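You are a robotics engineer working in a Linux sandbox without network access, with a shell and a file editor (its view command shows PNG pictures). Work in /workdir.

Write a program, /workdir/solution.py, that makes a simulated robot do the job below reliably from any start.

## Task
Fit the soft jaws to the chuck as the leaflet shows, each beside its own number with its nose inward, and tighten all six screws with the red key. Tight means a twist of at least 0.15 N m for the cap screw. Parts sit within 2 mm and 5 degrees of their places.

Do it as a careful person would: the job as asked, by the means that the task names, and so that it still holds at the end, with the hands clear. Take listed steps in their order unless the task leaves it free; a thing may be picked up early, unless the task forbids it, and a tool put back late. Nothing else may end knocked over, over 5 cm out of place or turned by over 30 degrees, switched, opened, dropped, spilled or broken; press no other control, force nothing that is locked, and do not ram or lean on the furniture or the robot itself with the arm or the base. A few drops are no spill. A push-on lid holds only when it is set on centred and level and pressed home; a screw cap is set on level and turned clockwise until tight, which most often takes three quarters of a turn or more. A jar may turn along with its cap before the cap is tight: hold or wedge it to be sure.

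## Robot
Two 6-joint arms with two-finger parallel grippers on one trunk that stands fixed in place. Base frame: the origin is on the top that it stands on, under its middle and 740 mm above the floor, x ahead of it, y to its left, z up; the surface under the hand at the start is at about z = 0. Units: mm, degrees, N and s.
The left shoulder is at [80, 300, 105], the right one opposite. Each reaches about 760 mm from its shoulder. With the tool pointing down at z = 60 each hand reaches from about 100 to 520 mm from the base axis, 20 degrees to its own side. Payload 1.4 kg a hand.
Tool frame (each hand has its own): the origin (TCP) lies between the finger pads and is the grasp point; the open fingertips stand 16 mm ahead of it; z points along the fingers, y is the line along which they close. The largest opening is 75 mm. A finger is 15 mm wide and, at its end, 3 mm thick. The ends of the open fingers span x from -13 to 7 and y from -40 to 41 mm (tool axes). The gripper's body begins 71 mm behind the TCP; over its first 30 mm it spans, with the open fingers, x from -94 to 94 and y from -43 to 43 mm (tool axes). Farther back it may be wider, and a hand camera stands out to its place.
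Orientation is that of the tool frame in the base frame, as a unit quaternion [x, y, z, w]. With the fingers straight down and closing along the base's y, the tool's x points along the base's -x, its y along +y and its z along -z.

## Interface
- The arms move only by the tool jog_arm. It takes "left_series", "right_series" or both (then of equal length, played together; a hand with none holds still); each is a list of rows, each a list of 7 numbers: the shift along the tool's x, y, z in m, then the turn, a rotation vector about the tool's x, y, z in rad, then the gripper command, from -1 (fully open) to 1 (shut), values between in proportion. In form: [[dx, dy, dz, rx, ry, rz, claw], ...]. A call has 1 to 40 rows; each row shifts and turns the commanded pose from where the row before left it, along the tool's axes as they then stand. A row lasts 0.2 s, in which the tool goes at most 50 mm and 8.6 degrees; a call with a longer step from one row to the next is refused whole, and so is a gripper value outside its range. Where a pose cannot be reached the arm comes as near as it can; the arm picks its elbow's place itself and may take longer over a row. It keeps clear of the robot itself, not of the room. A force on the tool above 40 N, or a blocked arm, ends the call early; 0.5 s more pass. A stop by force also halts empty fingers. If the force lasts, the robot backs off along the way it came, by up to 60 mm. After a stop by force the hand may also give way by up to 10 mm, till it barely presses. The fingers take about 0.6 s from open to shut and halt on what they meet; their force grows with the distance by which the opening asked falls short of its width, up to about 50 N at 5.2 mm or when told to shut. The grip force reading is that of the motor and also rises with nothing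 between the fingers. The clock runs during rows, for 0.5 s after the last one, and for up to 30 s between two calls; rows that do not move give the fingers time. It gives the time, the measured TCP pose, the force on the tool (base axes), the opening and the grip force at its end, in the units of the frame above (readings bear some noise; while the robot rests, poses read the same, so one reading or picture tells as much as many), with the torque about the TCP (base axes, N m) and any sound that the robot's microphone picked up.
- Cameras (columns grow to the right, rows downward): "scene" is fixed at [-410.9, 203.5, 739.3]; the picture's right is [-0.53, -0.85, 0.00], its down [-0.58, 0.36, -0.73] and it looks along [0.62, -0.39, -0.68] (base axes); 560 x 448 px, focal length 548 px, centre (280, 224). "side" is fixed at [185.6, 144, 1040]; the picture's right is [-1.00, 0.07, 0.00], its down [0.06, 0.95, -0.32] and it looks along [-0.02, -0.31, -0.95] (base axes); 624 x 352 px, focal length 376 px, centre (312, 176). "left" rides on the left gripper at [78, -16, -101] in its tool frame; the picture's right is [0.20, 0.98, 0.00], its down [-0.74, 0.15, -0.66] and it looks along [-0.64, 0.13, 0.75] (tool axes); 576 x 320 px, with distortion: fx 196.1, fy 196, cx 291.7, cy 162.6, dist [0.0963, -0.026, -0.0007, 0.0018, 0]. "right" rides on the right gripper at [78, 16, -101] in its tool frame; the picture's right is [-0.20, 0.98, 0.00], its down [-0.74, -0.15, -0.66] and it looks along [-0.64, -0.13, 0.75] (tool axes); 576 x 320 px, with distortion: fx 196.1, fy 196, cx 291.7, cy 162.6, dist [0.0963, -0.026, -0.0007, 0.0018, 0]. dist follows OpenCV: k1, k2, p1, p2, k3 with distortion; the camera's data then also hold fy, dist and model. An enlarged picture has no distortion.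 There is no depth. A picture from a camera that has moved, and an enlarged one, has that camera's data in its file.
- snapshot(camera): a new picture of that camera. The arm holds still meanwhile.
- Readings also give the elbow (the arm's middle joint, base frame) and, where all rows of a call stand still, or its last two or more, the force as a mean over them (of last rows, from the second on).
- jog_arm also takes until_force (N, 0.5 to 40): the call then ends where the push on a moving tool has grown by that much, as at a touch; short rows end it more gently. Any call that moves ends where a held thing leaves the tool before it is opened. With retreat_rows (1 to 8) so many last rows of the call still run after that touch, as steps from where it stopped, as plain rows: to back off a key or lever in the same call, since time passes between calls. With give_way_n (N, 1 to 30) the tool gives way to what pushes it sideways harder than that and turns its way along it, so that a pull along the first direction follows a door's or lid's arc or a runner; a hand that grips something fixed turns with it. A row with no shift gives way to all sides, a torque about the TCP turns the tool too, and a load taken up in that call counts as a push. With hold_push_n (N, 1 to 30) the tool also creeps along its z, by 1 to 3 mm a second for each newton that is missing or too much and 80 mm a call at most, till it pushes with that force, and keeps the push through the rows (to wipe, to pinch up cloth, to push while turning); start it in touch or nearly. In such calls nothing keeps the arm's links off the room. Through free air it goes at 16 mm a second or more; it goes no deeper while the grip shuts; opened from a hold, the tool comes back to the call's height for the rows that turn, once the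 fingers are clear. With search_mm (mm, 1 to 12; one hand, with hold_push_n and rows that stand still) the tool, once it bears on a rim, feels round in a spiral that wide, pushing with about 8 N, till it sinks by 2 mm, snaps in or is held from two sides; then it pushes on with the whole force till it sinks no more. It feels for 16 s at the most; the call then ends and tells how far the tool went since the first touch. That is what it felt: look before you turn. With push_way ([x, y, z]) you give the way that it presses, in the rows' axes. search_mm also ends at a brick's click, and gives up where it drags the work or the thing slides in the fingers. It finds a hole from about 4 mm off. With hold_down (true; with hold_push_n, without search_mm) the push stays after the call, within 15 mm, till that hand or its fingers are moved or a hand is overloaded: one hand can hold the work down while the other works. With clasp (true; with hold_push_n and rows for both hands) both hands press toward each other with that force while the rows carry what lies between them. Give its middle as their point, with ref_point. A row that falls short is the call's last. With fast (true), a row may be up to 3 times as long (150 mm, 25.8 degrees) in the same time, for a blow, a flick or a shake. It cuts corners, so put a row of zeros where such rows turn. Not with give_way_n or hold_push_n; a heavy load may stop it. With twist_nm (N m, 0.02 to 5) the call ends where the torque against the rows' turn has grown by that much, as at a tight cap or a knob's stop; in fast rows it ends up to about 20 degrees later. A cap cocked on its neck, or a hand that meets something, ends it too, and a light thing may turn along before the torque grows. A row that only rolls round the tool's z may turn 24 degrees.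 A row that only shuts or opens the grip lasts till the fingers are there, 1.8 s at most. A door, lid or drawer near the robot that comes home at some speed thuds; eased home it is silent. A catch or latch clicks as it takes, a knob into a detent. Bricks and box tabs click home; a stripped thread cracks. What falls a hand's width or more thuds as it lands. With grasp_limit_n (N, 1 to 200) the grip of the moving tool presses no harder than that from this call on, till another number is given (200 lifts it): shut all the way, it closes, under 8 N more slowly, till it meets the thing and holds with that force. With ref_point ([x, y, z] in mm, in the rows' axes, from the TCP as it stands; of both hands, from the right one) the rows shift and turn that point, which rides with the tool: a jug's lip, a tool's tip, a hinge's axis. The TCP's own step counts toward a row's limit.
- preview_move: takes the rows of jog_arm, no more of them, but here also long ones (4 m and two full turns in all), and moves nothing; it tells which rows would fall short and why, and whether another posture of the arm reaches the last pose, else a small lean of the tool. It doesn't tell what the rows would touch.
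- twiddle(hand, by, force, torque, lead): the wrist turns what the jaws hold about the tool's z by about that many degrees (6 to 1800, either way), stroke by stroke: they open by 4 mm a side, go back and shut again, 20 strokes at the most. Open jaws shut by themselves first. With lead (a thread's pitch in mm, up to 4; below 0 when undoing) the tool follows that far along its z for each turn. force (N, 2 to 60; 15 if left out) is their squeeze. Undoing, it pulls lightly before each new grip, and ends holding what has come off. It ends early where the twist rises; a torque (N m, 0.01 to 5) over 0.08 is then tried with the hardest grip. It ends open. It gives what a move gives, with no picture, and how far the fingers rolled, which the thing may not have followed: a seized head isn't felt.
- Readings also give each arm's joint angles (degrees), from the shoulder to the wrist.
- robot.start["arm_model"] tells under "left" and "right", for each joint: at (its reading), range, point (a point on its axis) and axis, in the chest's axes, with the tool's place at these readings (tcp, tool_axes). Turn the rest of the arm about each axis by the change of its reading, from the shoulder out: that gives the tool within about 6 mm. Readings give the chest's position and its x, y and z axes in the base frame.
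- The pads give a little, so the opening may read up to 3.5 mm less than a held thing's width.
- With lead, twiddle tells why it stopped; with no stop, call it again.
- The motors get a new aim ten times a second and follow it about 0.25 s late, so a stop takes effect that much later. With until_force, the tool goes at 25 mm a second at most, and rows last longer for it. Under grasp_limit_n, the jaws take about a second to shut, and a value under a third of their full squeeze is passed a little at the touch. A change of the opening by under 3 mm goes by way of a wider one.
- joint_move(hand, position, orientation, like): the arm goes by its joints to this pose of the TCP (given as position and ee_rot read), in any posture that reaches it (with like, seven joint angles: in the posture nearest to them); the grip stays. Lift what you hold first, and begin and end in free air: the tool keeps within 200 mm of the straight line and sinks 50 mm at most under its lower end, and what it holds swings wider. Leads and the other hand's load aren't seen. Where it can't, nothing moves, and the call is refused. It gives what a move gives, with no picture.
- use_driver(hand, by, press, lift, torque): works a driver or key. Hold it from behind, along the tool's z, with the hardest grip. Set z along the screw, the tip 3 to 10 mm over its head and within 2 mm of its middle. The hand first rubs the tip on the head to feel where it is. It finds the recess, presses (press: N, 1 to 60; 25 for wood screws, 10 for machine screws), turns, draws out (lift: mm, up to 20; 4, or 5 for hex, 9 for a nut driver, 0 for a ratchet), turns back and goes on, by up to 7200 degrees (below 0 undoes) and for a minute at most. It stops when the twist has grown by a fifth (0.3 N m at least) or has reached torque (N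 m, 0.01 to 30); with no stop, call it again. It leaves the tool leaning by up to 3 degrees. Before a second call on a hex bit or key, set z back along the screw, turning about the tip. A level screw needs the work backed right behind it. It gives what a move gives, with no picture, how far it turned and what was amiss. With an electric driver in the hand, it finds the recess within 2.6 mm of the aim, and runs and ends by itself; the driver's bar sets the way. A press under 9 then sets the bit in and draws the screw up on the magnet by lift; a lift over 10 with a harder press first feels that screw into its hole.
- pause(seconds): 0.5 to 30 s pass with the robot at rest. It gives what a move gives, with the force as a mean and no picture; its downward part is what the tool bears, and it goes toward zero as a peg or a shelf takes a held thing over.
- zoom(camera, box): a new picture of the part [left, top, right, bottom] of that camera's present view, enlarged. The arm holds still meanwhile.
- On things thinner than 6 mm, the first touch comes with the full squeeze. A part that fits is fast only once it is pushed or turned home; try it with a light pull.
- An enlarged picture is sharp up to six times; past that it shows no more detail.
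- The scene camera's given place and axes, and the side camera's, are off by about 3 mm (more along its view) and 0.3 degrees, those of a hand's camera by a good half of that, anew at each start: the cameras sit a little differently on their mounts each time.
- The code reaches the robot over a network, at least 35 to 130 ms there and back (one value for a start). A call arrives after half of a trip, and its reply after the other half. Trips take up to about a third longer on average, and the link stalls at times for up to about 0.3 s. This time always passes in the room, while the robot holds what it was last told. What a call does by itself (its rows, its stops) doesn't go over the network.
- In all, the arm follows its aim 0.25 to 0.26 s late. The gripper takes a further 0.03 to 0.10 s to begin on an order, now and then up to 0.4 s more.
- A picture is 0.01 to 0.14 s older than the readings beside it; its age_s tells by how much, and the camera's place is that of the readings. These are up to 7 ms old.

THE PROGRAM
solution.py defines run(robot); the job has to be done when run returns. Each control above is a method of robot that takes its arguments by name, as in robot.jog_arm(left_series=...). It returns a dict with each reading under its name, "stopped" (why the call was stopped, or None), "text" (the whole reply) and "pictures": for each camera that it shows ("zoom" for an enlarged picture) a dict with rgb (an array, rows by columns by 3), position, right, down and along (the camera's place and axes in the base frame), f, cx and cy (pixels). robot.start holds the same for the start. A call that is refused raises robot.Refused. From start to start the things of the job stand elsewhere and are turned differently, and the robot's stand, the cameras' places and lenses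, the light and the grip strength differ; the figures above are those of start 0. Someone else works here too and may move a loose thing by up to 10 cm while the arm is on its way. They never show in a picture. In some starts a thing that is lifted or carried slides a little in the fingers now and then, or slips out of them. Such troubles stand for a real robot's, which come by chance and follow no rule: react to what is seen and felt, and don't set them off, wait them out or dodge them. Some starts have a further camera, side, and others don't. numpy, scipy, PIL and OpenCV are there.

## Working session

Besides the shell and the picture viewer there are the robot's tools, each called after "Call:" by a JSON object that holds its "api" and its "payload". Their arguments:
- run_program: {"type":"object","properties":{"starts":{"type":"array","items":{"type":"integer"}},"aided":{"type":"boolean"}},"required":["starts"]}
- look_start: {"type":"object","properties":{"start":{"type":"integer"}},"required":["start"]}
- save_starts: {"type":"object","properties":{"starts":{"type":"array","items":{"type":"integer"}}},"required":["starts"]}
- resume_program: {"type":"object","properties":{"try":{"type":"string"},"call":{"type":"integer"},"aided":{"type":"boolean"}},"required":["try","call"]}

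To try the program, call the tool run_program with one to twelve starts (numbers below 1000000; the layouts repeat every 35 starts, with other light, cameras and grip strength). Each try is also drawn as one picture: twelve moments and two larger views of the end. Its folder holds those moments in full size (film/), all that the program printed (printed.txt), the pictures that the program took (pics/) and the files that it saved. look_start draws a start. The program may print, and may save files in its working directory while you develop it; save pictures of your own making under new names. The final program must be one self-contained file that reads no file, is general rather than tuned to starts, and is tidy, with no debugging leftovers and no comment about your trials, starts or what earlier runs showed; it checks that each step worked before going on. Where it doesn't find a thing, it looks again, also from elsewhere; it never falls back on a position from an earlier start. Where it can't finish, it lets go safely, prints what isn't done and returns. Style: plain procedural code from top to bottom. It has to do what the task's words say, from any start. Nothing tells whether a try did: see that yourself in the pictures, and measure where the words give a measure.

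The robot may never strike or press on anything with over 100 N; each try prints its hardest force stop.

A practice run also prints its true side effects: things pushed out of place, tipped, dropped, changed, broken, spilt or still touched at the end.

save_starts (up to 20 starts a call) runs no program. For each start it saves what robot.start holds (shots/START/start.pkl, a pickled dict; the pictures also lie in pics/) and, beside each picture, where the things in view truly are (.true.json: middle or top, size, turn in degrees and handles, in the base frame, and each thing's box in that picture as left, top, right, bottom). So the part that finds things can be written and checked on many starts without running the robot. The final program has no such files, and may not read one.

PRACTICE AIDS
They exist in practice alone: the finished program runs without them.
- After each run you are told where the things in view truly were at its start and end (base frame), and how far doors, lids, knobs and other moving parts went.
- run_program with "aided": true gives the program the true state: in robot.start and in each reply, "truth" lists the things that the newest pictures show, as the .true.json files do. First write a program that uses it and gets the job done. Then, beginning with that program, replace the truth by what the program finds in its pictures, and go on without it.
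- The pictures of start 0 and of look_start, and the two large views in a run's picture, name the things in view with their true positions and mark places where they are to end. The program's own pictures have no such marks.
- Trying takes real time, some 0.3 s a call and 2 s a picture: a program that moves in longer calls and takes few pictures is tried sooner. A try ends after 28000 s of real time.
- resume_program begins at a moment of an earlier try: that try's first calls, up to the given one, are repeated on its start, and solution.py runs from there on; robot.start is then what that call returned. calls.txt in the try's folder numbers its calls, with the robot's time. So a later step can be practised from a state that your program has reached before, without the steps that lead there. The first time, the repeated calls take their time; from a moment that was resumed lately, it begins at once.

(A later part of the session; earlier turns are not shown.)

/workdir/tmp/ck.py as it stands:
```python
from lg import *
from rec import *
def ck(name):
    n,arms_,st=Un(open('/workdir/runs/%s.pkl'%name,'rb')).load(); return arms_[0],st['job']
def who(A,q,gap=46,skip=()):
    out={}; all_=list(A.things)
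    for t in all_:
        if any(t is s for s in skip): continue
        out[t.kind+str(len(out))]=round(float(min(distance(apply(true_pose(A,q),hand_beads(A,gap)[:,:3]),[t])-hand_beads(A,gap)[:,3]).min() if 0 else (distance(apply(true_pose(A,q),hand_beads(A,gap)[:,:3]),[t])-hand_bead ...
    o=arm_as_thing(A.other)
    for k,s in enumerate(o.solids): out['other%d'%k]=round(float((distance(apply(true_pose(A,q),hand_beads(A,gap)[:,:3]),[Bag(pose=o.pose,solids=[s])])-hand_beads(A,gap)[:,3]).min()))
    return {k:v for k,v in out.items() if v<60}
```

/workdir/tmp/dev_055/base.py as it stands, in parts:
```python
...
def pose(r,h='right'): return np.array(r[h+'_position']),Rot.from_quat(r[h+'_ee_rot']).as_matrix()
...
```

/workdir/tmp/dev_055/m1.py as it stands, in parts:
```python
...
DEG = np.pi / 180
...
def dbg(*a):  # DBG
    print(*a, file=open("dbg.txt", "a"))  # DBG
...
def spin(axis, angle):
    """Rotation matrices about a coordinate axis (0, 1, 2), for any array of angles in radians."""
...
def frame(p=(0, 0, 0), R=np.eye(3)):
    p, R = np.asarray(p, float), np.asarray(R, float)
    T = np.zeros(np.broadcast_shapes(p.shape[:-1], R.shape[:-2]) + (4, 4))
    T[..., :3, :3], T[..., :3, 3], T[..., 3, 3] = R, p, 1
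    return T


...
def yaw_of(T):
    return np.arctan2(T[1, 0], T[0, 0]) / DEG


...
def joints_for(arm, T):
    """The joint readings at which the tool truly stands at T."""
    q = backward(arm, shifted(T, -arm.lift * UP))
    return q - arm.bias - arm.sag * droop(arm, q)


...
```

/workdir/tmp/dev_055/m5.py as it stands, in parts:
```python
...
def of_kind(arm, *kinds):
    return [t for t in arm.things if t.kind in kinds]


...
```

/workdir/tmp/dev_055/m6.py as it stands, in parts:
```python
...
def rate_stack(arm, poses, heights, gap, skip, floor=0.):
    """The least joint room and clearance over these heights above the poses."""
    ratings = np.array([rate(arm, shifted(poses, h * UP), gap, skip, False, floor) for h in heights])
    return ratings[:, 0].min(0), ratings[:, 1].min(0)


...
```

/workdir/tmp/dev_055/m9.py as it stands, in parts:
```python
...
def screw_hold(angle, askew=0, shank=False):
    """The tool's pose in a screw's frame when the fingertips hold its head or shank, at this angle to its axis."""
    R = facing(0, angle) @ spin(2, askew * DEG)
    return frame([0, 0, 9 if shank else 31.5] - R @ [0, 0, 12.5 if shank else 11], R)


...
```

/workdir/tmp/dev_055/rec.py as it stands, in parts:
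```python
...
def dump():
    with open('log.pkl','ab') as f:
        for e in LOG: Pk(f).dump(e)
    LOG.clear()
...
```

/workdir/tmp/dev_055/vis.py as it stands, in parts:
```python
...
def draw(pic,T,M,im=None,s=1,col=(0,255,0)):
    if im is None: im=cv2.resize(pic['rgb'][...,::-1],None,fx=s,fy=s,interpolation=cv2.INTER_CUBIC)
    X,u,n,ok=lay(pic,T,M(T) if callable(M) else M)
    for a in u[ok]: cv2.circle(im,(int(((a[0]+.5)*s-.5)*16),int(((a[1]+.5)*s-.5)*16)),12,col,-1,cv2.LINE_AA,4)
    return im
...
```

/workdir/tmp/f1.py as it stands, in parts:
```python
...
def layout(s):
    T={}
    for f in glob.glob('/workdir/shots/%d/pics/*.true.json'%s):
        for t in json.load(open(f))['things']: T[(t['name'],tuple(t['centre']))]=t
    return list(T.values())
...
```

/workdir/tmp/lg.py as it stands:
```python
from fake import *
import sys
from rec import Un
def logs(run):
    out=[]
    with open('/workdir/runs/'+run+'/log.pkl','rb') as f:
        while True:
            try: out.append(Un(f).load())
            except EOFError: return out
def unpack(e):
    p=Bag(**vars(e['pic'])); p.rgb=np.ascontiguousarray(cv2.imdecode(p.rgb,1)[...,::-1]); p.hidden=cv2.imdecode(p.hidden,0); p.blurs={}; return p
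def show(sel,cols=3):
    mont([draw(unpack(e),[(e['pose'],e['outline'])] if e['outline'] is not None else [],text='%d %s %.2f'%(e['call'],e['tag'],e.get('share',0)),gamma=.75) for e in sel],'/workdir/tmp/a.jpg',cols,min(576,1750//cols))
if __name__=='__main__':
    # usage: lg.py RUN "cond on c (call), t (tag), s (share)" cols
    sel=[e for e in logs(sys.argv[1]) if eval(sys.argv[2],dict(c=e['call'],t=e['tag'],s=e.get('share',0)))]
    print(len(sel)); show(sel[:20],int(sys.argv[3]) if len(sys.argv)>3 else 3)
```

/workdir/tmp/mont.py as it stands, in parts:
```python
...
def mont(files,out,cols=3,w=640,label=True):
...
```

View /workdir/tmp/a.jpg

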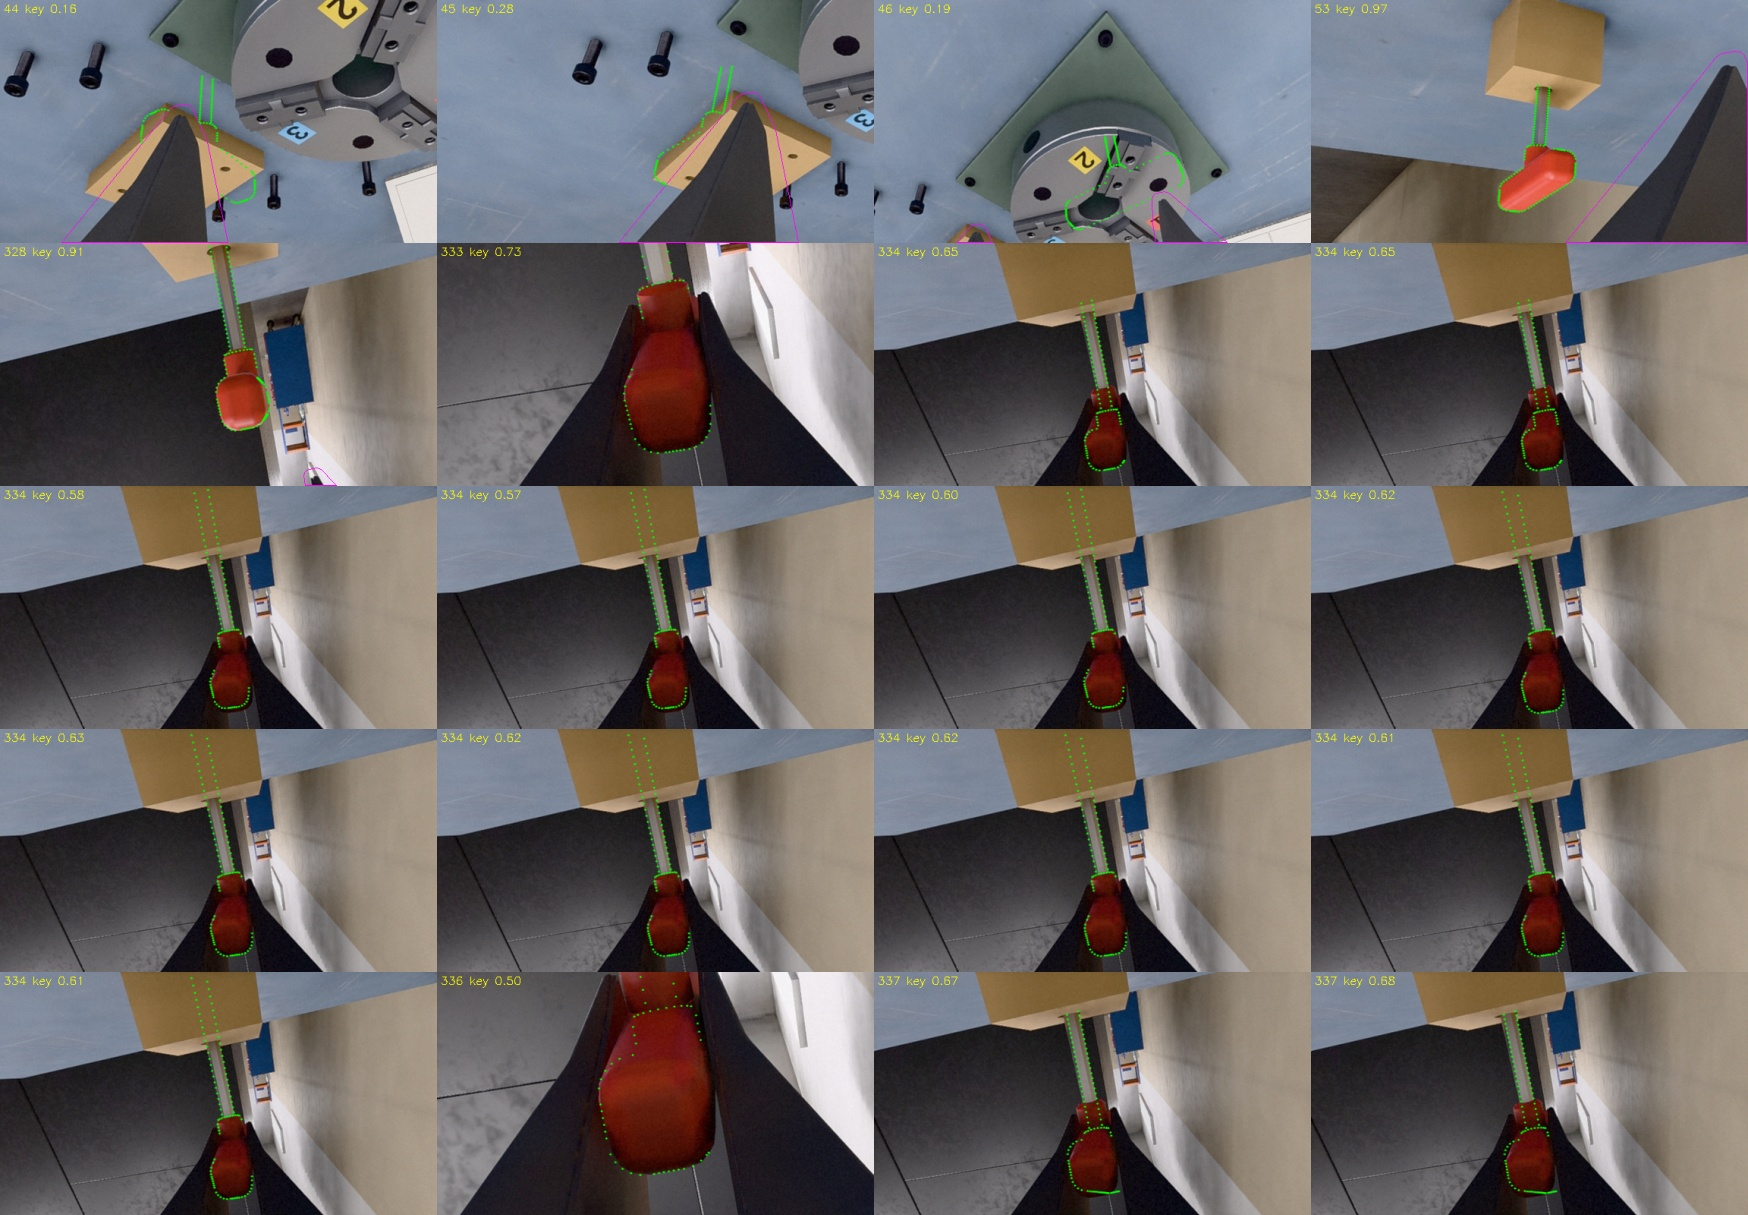

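View /workdir/runs/053_start64/film.png

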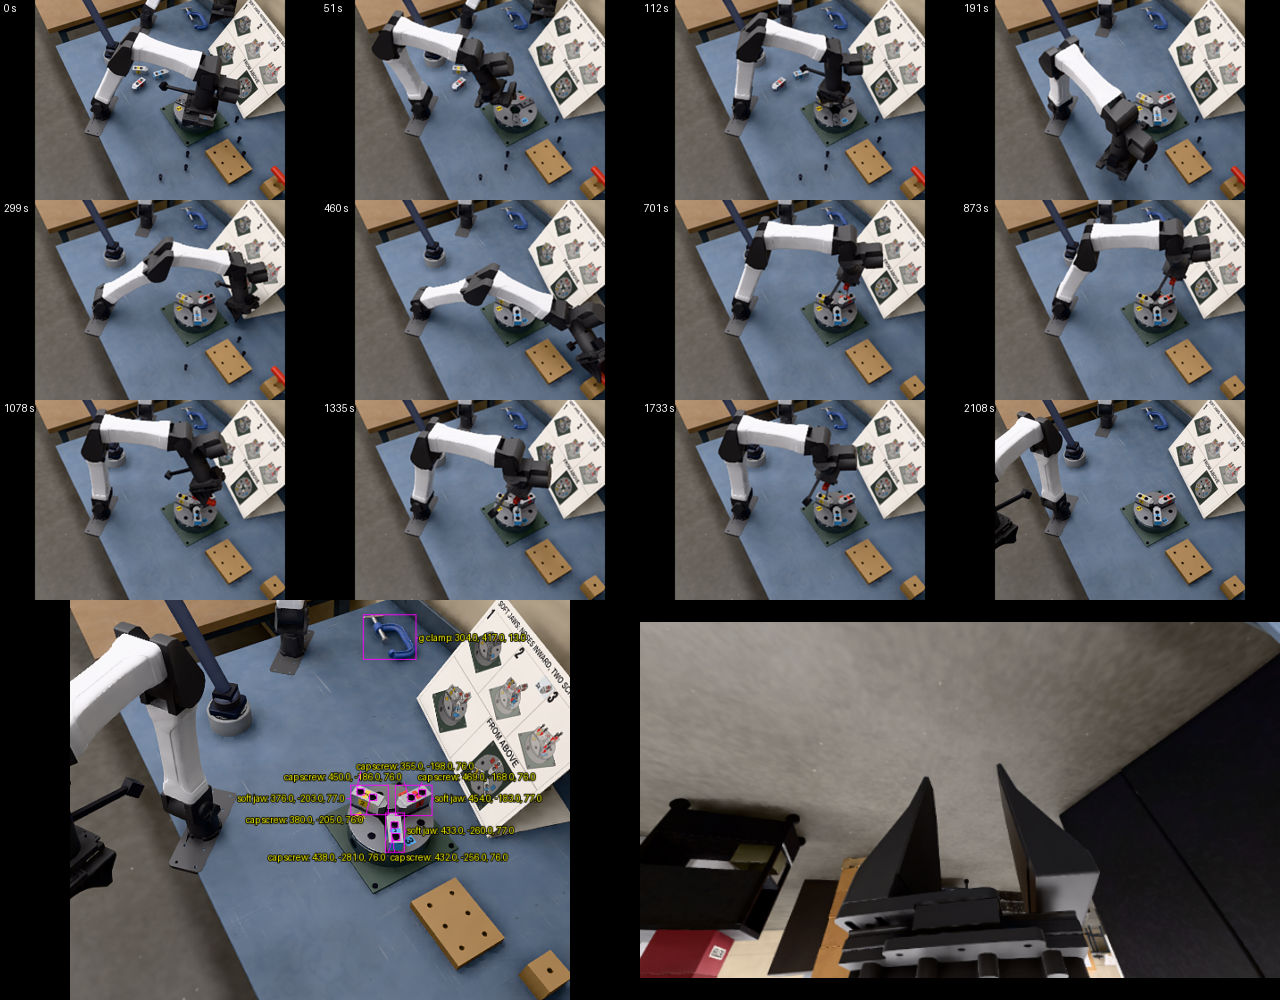

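```bash
cd /workdir/tmp; for s in 64 38 55 48; do echo == $s; grep -A12 -m1 'key hover' ../runs/053_start$s/dbg.txt | cut -c1-120; done; for s in 55 48 50 68; do echo == $s;  tail -14 ../runs/053_start$s/dbg.txt | cut -c1-110; done; python - <<'E'
from f1 import *
for s in (29,3): print([(t['name'],t['centre']) for t in layout(s) if t['name'] not in('cap screw','soft jaw')])
E
```

```text
== 64
key hover 0.0 70.0 0.9147286821705426 118 [ 8.98  3.08 -1.19 -0.06  0.12 -0.33] [0.84 0.16 0.09 0.11 0.2  0.16]
grasp key 17.2 56.8
      key 0.51 39 [ 2.74 -1.41  1.54 -1.09 -1.06 -0.15] gap 17.2
in hand 0.65 63 [ 40.59  -4.28  23.29  -2.21 -22.3   -0.11] gap 17.2
      key 0.39 23 [-0.49  0.23  0.71 -0.12 -2.02 -0.87] gap 17.2
in hand 0.7 69 [ 7.66 -1.42  2.57 -1.84 -8.54 -0.03] gap 17.2
      key 0.43 30 [-8.72 -0.97 -0.68  0.11  6.81 -0.63] gap 17.2
in hand 0.71 68 [-8.91  0.78  0.98 -0.08  3.24  0.03] gap 17.2
      key 0.56 36 [ 0.32 -0.14 -0.89 -0.03  1.8   1.57] gap 17.2
      key 0.32 24 [-8.95 -0.05 -0.5  -0.24  6.32  0.6 ] gap 17.2
in hand 0.67 64 [-13.22  -4.92  -2.62  -2.32  11.74   0.97] gap 17.2
      key 0.63 40 [-0.7  -0.13  0.36 -0.13 -0.98 -0.81] gap 17.2
swivel 2.0 35.0 45.76494216040527
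== 38
key hover 0.0 70.0 0.8934426229508197 109 [ 5.92 -1.43 -0.07 -0.09  0.08 -0.24] [0.89 0.17 0.08 0.11 0.17 0.18]
grasp key 17.3 59.7
      key 0.73 56 [-0.44  0.05  1.28  0.81 -0.78  0.03] gap 17.3
in hand 0.83 72 [-0.57  0.13  1.35  0.9  -0.25  0.25] gap 17.3
      key 0.7 53 [ 0.3  -0.15 -0.07 -0.14 -0.73 -0.26] gap 17.3
      key 0.93 71 [-0.36 -0.11 -0.07 -0.05  0.31  0.09] gap 17.3
      key 0.51 39 [-2.02 -0.83 -1.1  -0.79 -2.18 -0.8 ] gap 16.9
in hand 1.0 91 [-5.06 -0.54 -7.85 -0.31  2.03  0.35] gap 16.9
      key 1.0 77 [-0.05  0.05  0.03  0.05 -0.08 -0.1 ] gap 16.9
swivel 2.0 35.0 36.95266478340867
plan strokes 120 8.075995601796162
      key 0.99 80 [ 0.05 -0.03  0.02  0.   -0.02 -0.21] gap 16.9
      jaw 1.0 30 [ 1.29  1.73 -0.59]
== 55
key hover 0.0 60.0 0.923728813559322 109 [ 2.66  1.51 -3.05 -0.2  -0.05  0.17] [1.08 0.16 0.17 0.1  0.21 0.15]
grasp key 17.0 56.2
      key 0.68 51 [-1.22 -0.1  -0.4  -0.97  2.11 -0.13] gap 17.0
in hand 0.77 72 [-0.88  0.03 -0.33 -0.88  2.07 -0.13] gap 17.0
      key 0.7 53 [-0.38 -0.08 -0.1  -0.08  0.04  0.04] gap 17.0
      key 0.95 72 [0.16 0.46 0.07 0.29 0.04 0.01] gap 17.0
      key 0.99 74 [-1.48 -0.44 -4.91 -0.28 -0.37 -0.12] gap 17.0
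swivel 2.0 35.0 34.62761505519062
plan strokes 120 11.8704188076674
      key 0.91 75 [-0.23 -0.01  0.11 -0.03  0.01 -0.21] gap 17.0
      jaw 0.94 48 [ 0.52  1.6  -0.27]
   entry 0 60 [-0.75 -1.58 -5.63] -60
      crept [-1.48  0.48 -8.11] 34.6
== 48
key hover 0.0 55.0 0.9545454545454546 105 [ 0.17 -1.75 -0.93 -0.32  0.14 -0.37] [1.46 0.19 0.29 0.11 0.25 0.18]
grasp key 17.1 54.8
      key 0.61 51 [ 0.44  0.06 -2.02 -0.39  1.97  0.42] gap 17.1
in hand 0.75 79 [ 0.57  0.2  -1.89 -0.35  1.72  0.37] gap 17.1
      key 0.62 53 [-0.16 -0.13 -0.11 -0.06  0.17  0.02] gap 17.1
      key 0.89 70 [ 0.14  0.16 -0.03  0.11  0.18  0.14] gap 17.1
      key 0.99 73 [ 1.2  -0.11 -3.26 -0.2  -1.99  0.03] gap 17.1
swivel 2.0 35.0 33.014870907137585
plan strokes 120 10.596412124994252
      key 0.89 76 [ 2.17 -0.21 -0.56  0.06 -0.44 -0.22] gap 17.1
      jaw 1.0 47 [ 0.1   0.98 -0.42]
   entry 0 60 [ 0.54 -3.07 -5.84] -60
      crept [ 2.17 -0.09 -6.71] 32.6
== 55
   wring 3 0.06
   wring 6 0.36
== step 16 call 992 at 2170 s cpu 49 sim 1752
      key 0.96 74 [-1.27  0.18  3.84  0.17  1.19  0.01] gap 17.0
swivel 2.0 60.0 61.19229496330318
      key 0.95 72 [-0.51  0.02 -0.08 -0.04  0.12 -0.01] gap 17.0
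   feel 0 [-1.08  0.06 -1.19]
   feel 1 [-2.12  2.1  -2.13]
   feel 2 [ 0.17 -1.04 -4.51]
   deeper -10.72695623359067
key down [0.3  0.55 0.81]
key home 0.9196428571428571 103
== step 17 call 1018 at 2227 s cpu 50 sim 1795
== step 18 call 1018 at 2227 s cpu 50 sim 1795
== 48
STOP stopped in row 4 (right hand): the torque grew by the amount asked; the commanded pose is now the measure
   stroke 1465 [0.3  0.39 0.14] 55 0.01 True
   wring 3 0.1
   wring 6 0.46
== step 15 call 964 at 2182 s cpu 42 sim 1781
      key 0.82 65 [-1.83 -0.    2.09  0.17  2.25  0.62] gap 17.1
swivel 2.0 55.0 57.2511505451909
      key 0.9 69 [-0.57  0.05 -0.11 -0.05 -0.05 -0.12] gap 17.1
   feel 0 [-2.11  0.06 -9.72]
   deeper -12.475480601386565
key down [0.62 2.44 0.45]
key home 0.9821428571428571 110
== step 16 call 987 at 2225 s cpu 43 sim 1818
== step 17 call 987 at 2225 s cpu 43 sim 1818
== 50
   wring 6 0.33
   wring 9 0.4
== step 16 call 1036 at 2474 s cpu 49 sim 1882
      key 0.86 70 [-0.53  0.42  2.28  0.39  1.29  0.34] gap 17.2
swivel 2.0 55.0 56.29480006486429
      key 0.88 69 [ 3.17 -0.08 -0.85 -0.15 -2.34 -0.13] gap 17.2
   feel 0 [-1.39 -0.3  -0.78]
   feel 1 [-2.07  1.71 -1.91]
   feel 2 [ 0.23 -1.28 -3.69]
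   deeper -8.989274160968321
key down [ 0.25 -1.7   3.14]
key home 0.9405940594059405 95
== step 17 call 1062 at 2539 s cpu 49 sim 1927
== step 18 call 1062 at 2539 s cpu 49 sim 1927
== 68
      crept [-3.1   0.23  0.83] 35.8
STOP stopped in row 8 (right hand): the torque grew by the amount asked; the commanded pose is now the measure
   stroke 1446 [0.43 0.3  0.67] 74 0.0 True
   wring 3 0.13
   wring 6 0.34
   wring 9 0.36
== step 16 call 1010 at 2185 s cpu 47 sim 1829
      key 0.97 77 [ 0.11  0.45  0.12  0.25 -0.21  0.44] gap 17.3
   feel 0 [-2.74  1.24 -7.34]
   deeper -11.289996551121206
key down [0.24 3.09 0.85]
key home 0.9504950495049505 96
== step 17 call 1024 at 2216 s cpu 47 sim 1855
== step 18 call 1024 at 2216 s cpu 47 sim 1855
[('g clamp', [304.0, 417.0, 13.0]), ('chuck leaflet', [598.0, 55.0, 133.0]), ('t-handle hex key', [721.0, -438.0, 65.0])]
[('g clamp', [304.0, 417.0, 13.0]), ('chuck leaflet', [646.0, -69.0, 133.0])]
```

```bash
cd /workdir/tmp; sed -n '167,174p;239,262p' ../runs/053_start81/dbg.txt | cut -c1-150; python lg.py 053_start81 "(t=='screw' and (357<c<362 or 484<c<505 and s>.5 or 505<c<549 and s>.55))" 4
```

```text
pick 0.81 [ 241.14 -196.43    6.86] [  4.91 -16.49 139.49  57.75 -12.4   96.22] angle -15 30.0
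screw? [ 241.38 -196.37   24.36] score 0.55 share 0.35 n 16 dark 0.63 tilt 1 sunk 0 [ 253.13 -219.76   24.32]
screw? [ 241.38 -196.37   24.36] score 0.63 share 0.23 n 14 dark 1.05 tilt 85 sunk 0 [ 245.84 -217.42   11.01]
screw? [ 241.38 -196.37   24.36] score 0.52 share 0.31 n 17 dark 1.07 tilt 84 sunk 0 [ 245.69 -216.5    11.25]
screw? [ 241.38 -196.37   24.36] score 0.55 share 0.35 n 16 dark 0.63 tilt 1 sunk 0 [ 253.13 -219.76   24.32]
screw? [ 241.38 -196.37   24.36] score 0.63 share 0.23 n 14 dark 1.05 tilt 85 sunk 0 [ 245.84 -217.42   11.01]
screw? [ 241.38 -196.37   24.36] score 0.52 share 0.31 n 17 dark 1.07 tilt 84 sunk 0 [ 245.69 -216.5    11.25]
TROUBLE the screw isn't where it was seen
pick 0.86 [ 241.43 -196.74    6.96] [  4.83 -16.74 139.64  57.61 -12.37  96.14] angle -15 30.0
screw? [ 241.59 -196.69   24.46] score 0.56 share 0.30 n 14 dark 0.62 tilt 0 sunk 0 [ 253.23 -219.84   24.34]
screw? [ 241.59 -196.69   24.46] score 0.64 share 0.23 n 14 dark 1.04 tilt 85 sunk 0 [ 245.71 -217.39   11.06]
screw? [ 241.59 -196.69   24.46] score 0.55 share 0.30 n 16 dark 1.06 tilt 84 sunk 0 [ 245.12 -216.5    11.67]
screw? [ 241.59 -196.69   24.46] score 0.56 share 0.30 n 14 dark 0.62 tilt 0 sunk 0 [ 253.23 -219.84   24.34]
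screw? [ 241.59 -196.69   24.46] score 0.64 share 0.23 n 14 dark 1.04 tilt 85 sunk 0 [ 245.71 -217.39   11.06]
screw? [ 241.59 -196.69   24.46] score 0.55 share 0.30 n 16 dark 1.06 tilt 84 sunk 0 [ 245.12 -216.5    11.67]
TROUBLE the screw isn't where it was seen
== step 12 call 504 at 752 s cpu 70 sim 659
lookout right [ 328.18 -144.51  195.  ] 82 spot_screws 27.2 of 29.9
screw? [ 368.   -102.15   20.  ] score 0.66 share 0.37 n 17 dark 1.18 tilt 1 sunk 0 [ 371.16 -101.76   23.37]
lookout right [ 267.63 -179.62  195.  ] 79 spot_screws 6.8 of 8.4
screw? [ 365.7  -104.09   20.  ] score 0.58 share 0.22 n 11 dark 1.09 tilt 0 sunk 0 [ 372.74 -105.03   17.95]
screw? [ 248.64 -225.62   20.  ] score 0.74 share 0.28 n 13 dark 0.22 tilt 0 sunk 0 [ 248.14 -226.39   17.13]
screw? [ 248.64 -225.62   20.  ] score 0.60 share 0.35 n 18 dark 1.01 tilt 82 sunk 0 [ 247.25 -219.24    5.9 ]
screw? [ 248.64 -225.62   20.  ] score 0.59 share 0.30 n 15 dark 0.99 tilt 83 sunk 0 [ 246.96 -216.78   11.68]
lookout right [121.69 -68.06 195.  ] 39 spot_screws 2.8 of 3.2
screw? [ 118.47 -104.76   20.  ] score 0.57 share 0.19 n 8 dark 0.27 tilt 0 sunk 0 [ 118.82 -104.36   17.51]
screw? [219.63 -18.58  20.  ] score 0.54 share 0.30 n 16 dark 0.87 tilt 0 sunk 0 [207.74 -24.48  23.62]
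lookout right [ 59.56 -60.   195.  ] 39 spot_screws 0.8 of 1.0
screw? [ 257.76 -193.88   20.  ] score 0.56 share 0.73 n 36 dark 0.69 tilt 84 sunk 0 [ 254.23 -195.97   11.5 ]
screw? [ 257.76 -193.88   20.  ] score 0.51 share 0.49 n 21 dark 0.15 tilt 84 sunk 0 [ 255.03 -194.21   11.49]
screw? [ 234.25 -186.55   20.  ] score 0.62 share 0.98 n 45 dark 0.71 tilt 1 sunk 0 [ 240.67 -192.09   24.34]
TROUBLE the screw is out of reach
10
```

View /workdir/tmp/a.jpg

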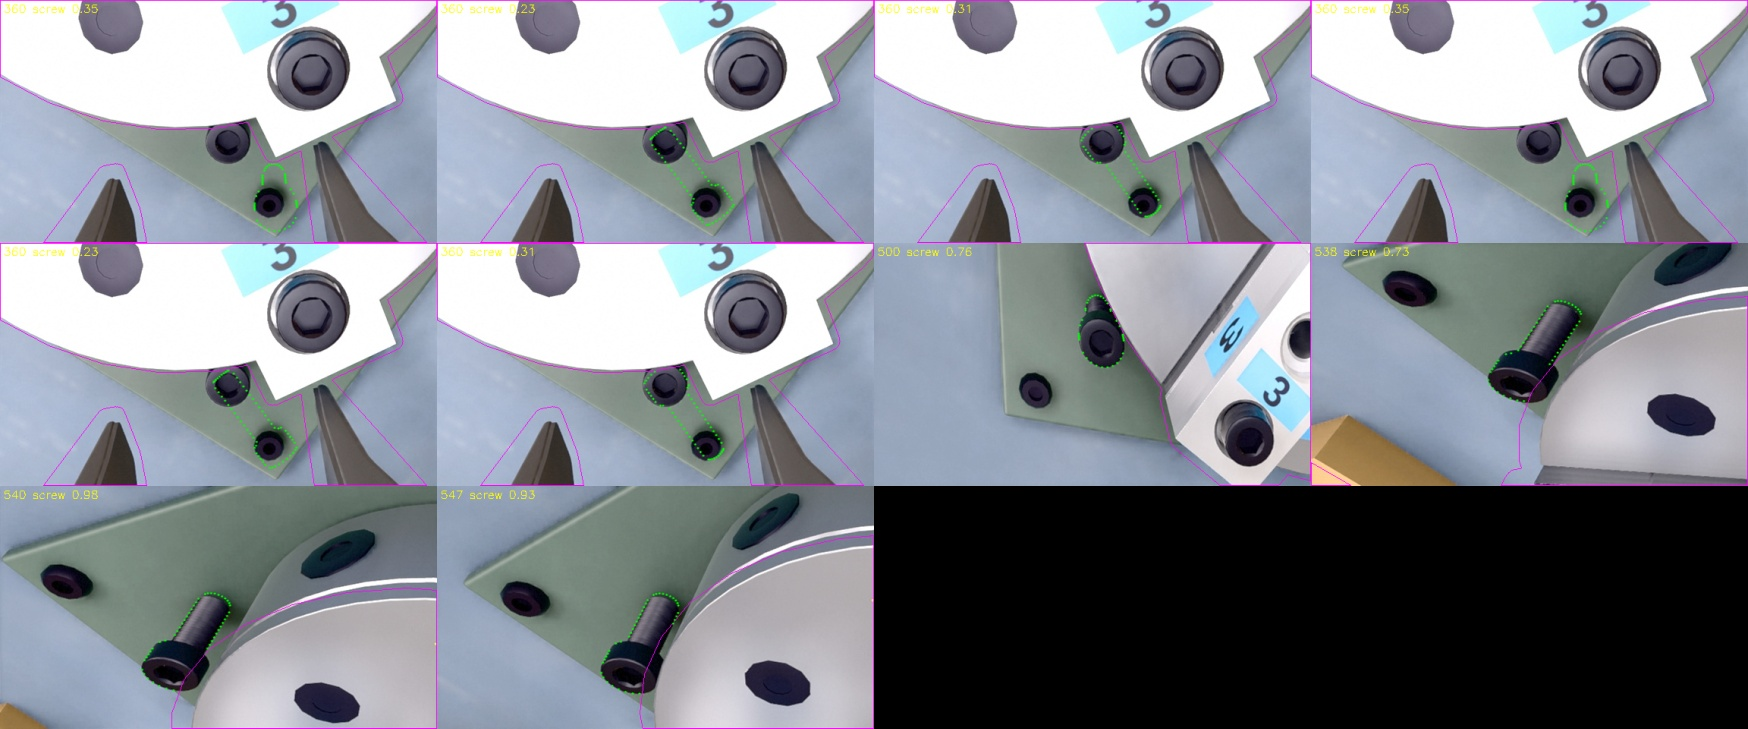

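```bash
cd /workdir/tmp; cat > g1.py <<'E'
from ck import *
A,job=ck('053_start38/s9')
for t in A.things: print(t.kind,t.pose[:3,3],round(yaw_of(t.pose)),getattr(t,'placed',''))
print(A.bias/DEG)
s=[t for t in of_kind(A,'screw') if not t.placed][0]
poses=s.pose@frame(R=spin(2,np.arange(0,360,7.5)*DEG))
for ang in (10,20,30,40,50,60,70,-15,-30,-40,-50):
    hold=screw_hold(ang); sp,fr=rate_stack(A,poses@hold,(0,40),30,[s],-8)
    k=np.argmax(np.where(sp>1.5,fr,-99)); q=joints_for(A,poses[k]@hold)
    print(ang,sp[k].round(1),fr[k].round(1),q/DEG,who(A,q,30,[s]))
E
python g1.py; sed -n '187,236p' ../runs/053_start38/dbg.txt | cut -c1-150
```

```text
mast [0. 0. 0.] 0 
chuck [ 421.99 -223.05   55.5 ] 44 
leaflet [653.45 -78.79   0.  ] -54 
wall [ 421.99 -223.05    0.  ] -46 
key [ 717.   -447.41   10.  ] -46 
holder [ 717.   -447.41    0.  ] -46 
jaw [ 369.02 -208.24   62.  ] -16 True
jaw [ 435.64 -276.33   62.  ] 104 True
block [ 570.73 -383.51    0.  ] 135 
screw [ 438.87 -288.93   63.5 ] 0 True
screw [ 452.01 -193.68   63.5 ] 0 True
screw [ 432.41 -263.74   63.5 ] 0 True
screw [ 624.77 -343.47    1.78] -146 False
screw [ 470.6 -175.5   63.5] 0 True
screw [ 381.54 -211.74   63.5 ] 0 True
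jaw [ 461.31 -184.59   62.  ] -136 True
[-0.   -0.47  0.35 -0.34  2.06 -2.66]
10 35.2 -0.7 [-13.36  45.84  66.69  38.11 -36.49 -44.27] {'key4': 58, 'block8': -1}
20 35.0 -0.6 [-15.95  41.87  79.09  22.42 -45.05 -41.42] {'block8': -1}
30 4.3 -2.0 [ -9.03  52.31  50.39  64.09   0.92 111.68] {'leaflet2': 49, 'block8': -2}
40 6.9 -3.7 [ -5.25  52.3   49.78  64.2   12.61 109.07] {'leaflet2': 31, 'block8': -4}
50 9.2 -5.3 [ -1.38  50.88  53.67  60.49  24.59 106.83] {'leaflet2': 16, 'block8': -5}
60 11.6 -6.4 [  2.38  48.84  60.63  53.44  36.74 104.4 ] {'leaflet2': 4, 'block8': -6}
70 15.2 -7.2 [  5.81  46.92  69.39  42.8   48.86 100.82] {'chuck1': 52, 'leaflet2': -6, 'block8': -7}
-15 3.6 -3.1 [ -4.7   54.86  44.7   61.49 -11.83 -63.8 ] {'leaflet2': 54, 'block8': -3}
-30 18.9 -4.0 [  1.26  51.78  53.56  55.15   6.07 -72.09] {'leaflet2': 38, 'block8': -4}
-40 4.1 -4.6 [  4.29  58.42  43.37  62.43  16.54 -68.42] {'chuck1': 59, 'leaflet2': 25, 'block8': -5}
-50 18.9 -5.9 [  7.53  56.85  51.79  54.74  28.55 -71.26] {'chuck1': 36, 'leaflet2': 16, 'block8': -6}
pick 0.37 [ 625.28 -343.35    1.71] [-11.38  33.34  96.36   0.42 -26.27 -23.91] angle 25 30.0
screw? [ 617.92 -349.87   16.18] score 0.61 share 0.23 n 7 dark 0.23 tilt 0 sunk 0 [ 604.75 -358.02   17.07]
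screw? [ 617.92 -349.87   16.18] score 0.70 share 0.70 n 16 dark 0.08 tilt 33 sunk 0 [ 617.09 -349.89   16.13]
screw? [ 617.92 -349.87   16.18] score 0.70 share 0.83 n 19 dark 0.08 tilt 34 sunk 0 [ 618.5  -350.19   16.02]
pick 0.34 [ 625.4  -343.16    1.56] [-12.28  34.5   94.04   3.17 -29.65 -26.72] angle 25 30.0
screw? [ 618.5  -350.19   16.02] score 0.71 share 0.88 n 22 dark 0.08 tilt 35 sunk 0 [ 619.18 -350.95   16.17]
screw? [ 618.5  -350.19   16.02] score 0.70 share 0.96 n 25 dark 0.08 tilt 34 sunk 0 [ 618.97 -350.08   15.92]
TROUBLE the screw is out of reach
== step 17 call 362 at 607 s cpu 79 sim 527
lookout right [ 439.48 -280.07  195.  ] 3 spot_screws 26.1 of 31.5
screw? [ 622.59 -359.4    20.  ] score 0.56 share 0.45 n 13 dark 0.40 tilt 0 sunk 0 [ 612.   -356.06   16.97]
screw? [ 622.59 -359.4    20.  ] score 0.85 share 0.64 n 37 dark 0.49 tilt 85 sunk 0 [ 610.21 -347.01   25.3 ]
screw? [ 622.59 -359.4    20.  ] score 0.83 share 0.95 n 53 dark 0.53 tilt 35 sunk 0 [ 623.17 -351.78   16.26]
pick 0.37 [ 630.61 -345.17    1.86] [-11.82  34.33  95.35  -0.01 -27.89 -26.07] angle 25 30.0
screw? [ 623.17 -351.78   16.26] score 0.57 share 0.20 n 6 dark 0.24 tilt 0 sunk 0 [ 603.24 -359.04   17.49]
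screw? [ 623.17 -351.78   16.26] score 0.69 share 0.92 n 24 dark 0.08 tilt 33 sunk 0 [ 618.05 -349.92   15.78]
screw? [ 623.17 -351.78   16.26] score 0.66 share 0.88 n 22 dark 0.08 tilt 34 sunk 0 [ 617.95 -350.01   15.9 ]
TROUBLE the screw is out of reach
== step 18 call 371 at 633 s cpu 89 sim 548
lookout right [ 439.93 -307.44  195.  ] 3 spot_screws 28.7 of 33.5
screw? [ 623.   -357.67   20.  ] score 0.83 share 0.93 n 41 dark 0.50 tilt 34 sunk 0 [ 618.71 -350.46   16.2 ]
screw? [ 623.   -357.67   20.  ] score 0.79 share 0.72 n 31 dark 0.49 tilt 34 sunk 0 [ 616.97 -349.16   16.42]
pick 0.29 [ 626.13 -343.95    1.75] [-11.63  33.4   96.74  -0.35 -27.44 -26.16] angle 25 30.0
screw? [ 618.71 -350.46   16.2 ] score 0.62 share 0.33 n 10 dark 0.54 tilt 0 sunk 0 [ 607.63 -357.67   17.69]
screw? [ 618.71 -350.46   16.2 ] score 0.71 share 0.92 n 24 dark 0.08 tilt 34 sunk 0 [ 619.34 -349.93   16.29]
screw? [ 618.71 -350.46   16.2 ] score 0.68 share 0.88 n 23 dark 0.08 tilt 35 sunk 0 [ 619.13 -350.04   16.46]
at grasp [-0.78 -1.28 -1.82  0.32 -0.3   0.02]
grasp screw 12.8 59.9
in hand 0.9 37 [ 0.81 -1.68 -0.25  0.2  -2.52 -0.  ] gap 12.8
lay screw 2.0 -60.0 [ 460.32 -482.84   44.26]
in hand 0.12 5 [ 1.46 -3.24  0.49 -0.1  -0.48  0.  ] gap 10.4
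in hand 0.14 6 [ 4.48 -3.65  1.36 -0.06 -1.96  0.  ] gap 10.4
set down [0.32 1.59 1.97]
== step 19 call 395 at 679 s cpu 97 sim 588
pick 1.92 [ 458.27 -483.28    5.05] [-25.45  39.39  68.2   63.96   2.92  31.56] angle 10 30.0
screw? [ 458.3  -483.26   22.55] score 0.81 share 0.71 n 48 dark 0.28 tilt 85 sunk 0 [ 463.57 -484.75    4.92]
screw? [ 458.3  -483.26   22.55] score 0.75 share 0.71 n 48 dark 0.28 tilt 85 sunk 0 [ 463.57 -484.75    4.92]
TROUBLE the screw is out of reach
== step 20 call 401 at 688 s cpu 98 sim 597
lookout right [ 357.78 -386.17  195.  ] 3 spot_screws 39.9 of 42.8
screw? [ 461.51 -470.07   20.  ] score 0.86 share 0.73 n 44 dark 0.08 tilt 86 sunk 0 [ 464.17 -483.27    4.5 ]
screw? [ 461.51 -470.07   20.  ] score 0.79 share 0.73 n 44 dark 0.08 tilt 86 sunk 0 [ 464.15 -483.25    4.52]
pick 1.01 [ 448.01 -489.87    3.27] [-23.19  41.01  72.55  56.82 -12.1  -41.88] angle 80 30.0
screw? [ 464.17 -483.27    4.5 ] score 0.85 share 0.97 n 58 dark 0.31 tilt 85 sunk 0 [ 463.13 -484.64    4.8 ]
screw? [ 464.17 -483.27    4.5 ] score 0.85 share 0.97 n 58 dark 0.31 tilt 85 sunk 0 [ 463.02 -484.66    4.98]
at grasp [-1.05 -0.46 -1.05  0.3  -0.43 -0.25]
grasp screw 11.5 59.9
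in hand 0.88 30 [-0.84  0.32  0.45  0.87  0.27 -0.  ] gap 11.5
lay screw 3.825165847247732 105.0 [ 419.86 -455.43   17.89]
== step 21 call 425 at 728 s cpu 102 sim 636
```

```bash
cd /workdir/tmp; cat > g2.py <<'E'
from ck import *
import pickle
out=[]
for run in ['053_start%d'%s for s in (38,48,50,54,55,57,64,68,70,81,91)]+['042_start%d'%s for s in (38,70,78,91,106,132)]:
    L=logs(run); d=open('/workdir/runs/%s/dbg.txt'%run).read().split('\n')
    J=[l for l in d if l.startswith('jaw? ')]
    import re
    keys=[]
    for l in J:
        m=re.findall(r'\[([^\]]*)\]',l); keys.append((int(l.split()[1]),np.array(m[0].split(),float),np.array(m[1].split(),float)))
    n=0
    for e in L:
        if e['tag']=='jaw':
            for k,pt,pos in keys:
                if np.abs(pos-e['pose'][:3,3]).max()<.02:
                    out.append(dict(run=run,call=e['call'],k=k,point=pt,pic=e['pic'],pose=e['pose'],share=e['share'])); n+=1; break
    print(run,len(J),n)
pickle.dump(out,open('jawpics.pkl','wb'))
sel=[e for e in out if e['run']=='053_start91' and e['call'] in (220,226,180)]+[e for e in out if e['run']=='053_start54' and e['call']>206 and np.linalg.norm(e['point'][:2]-(300,70))<70][:3]+[e for e in out if e['run']=='053_start57' and e['call']>300 and e['share']>.34][:3]
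mont([draw(unpack(e),[],text='%s %d'%(e['run'],e['call']),gamma=.9) for e in sel],'a.jpg',3,576)
E
python g2.py; ls -la jawpics.pkl; grep -m2 -A3 'out of reach' ../runs/053_start54/trace.txt | cut -c1-250
```

```text
053_start38 13 13
053_start48 10 10
053_start50 17 17
053_start54 445 445
053_start55 14 14
053_start57 576 576
053_start64 23 23
053_start68 19 19
053_start70 12 12
053_start81 10 10
053_start91 460 460
042_start38 11 11
042_start70 14 14
042_start78 27 27
042_start91 21 21
042_start106 9 9
042_start132 9 9
-rw-r--r-- 1 agent agent 108230341 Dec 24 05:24 jawpics.pkl
left hand out of reach, approached as far as the arm can: row 26 (row 26: the arm can't take that pose from this posture; short by 17.0 mm and 5.0 degrees)
right_position: [21.3, -525.5, 196.2]
right_ee_rot: [0.739, 0.664, -0.085, 0.079]
right_ft_force: [0.7, -0.2, -1.1]
--
left hand out of reach, approached as far as the arm can: row 11 (row 11: the arm can't take that pose from this posture; short by 27.0 mm and 6.0 degrees)
right_position: [21.2, -525.5, 196.2]
right_ee_rot: [0.739, 0.664, -0.085, 0.079]
right_ft_force: [-1.2, -0.3, 0.7]
```

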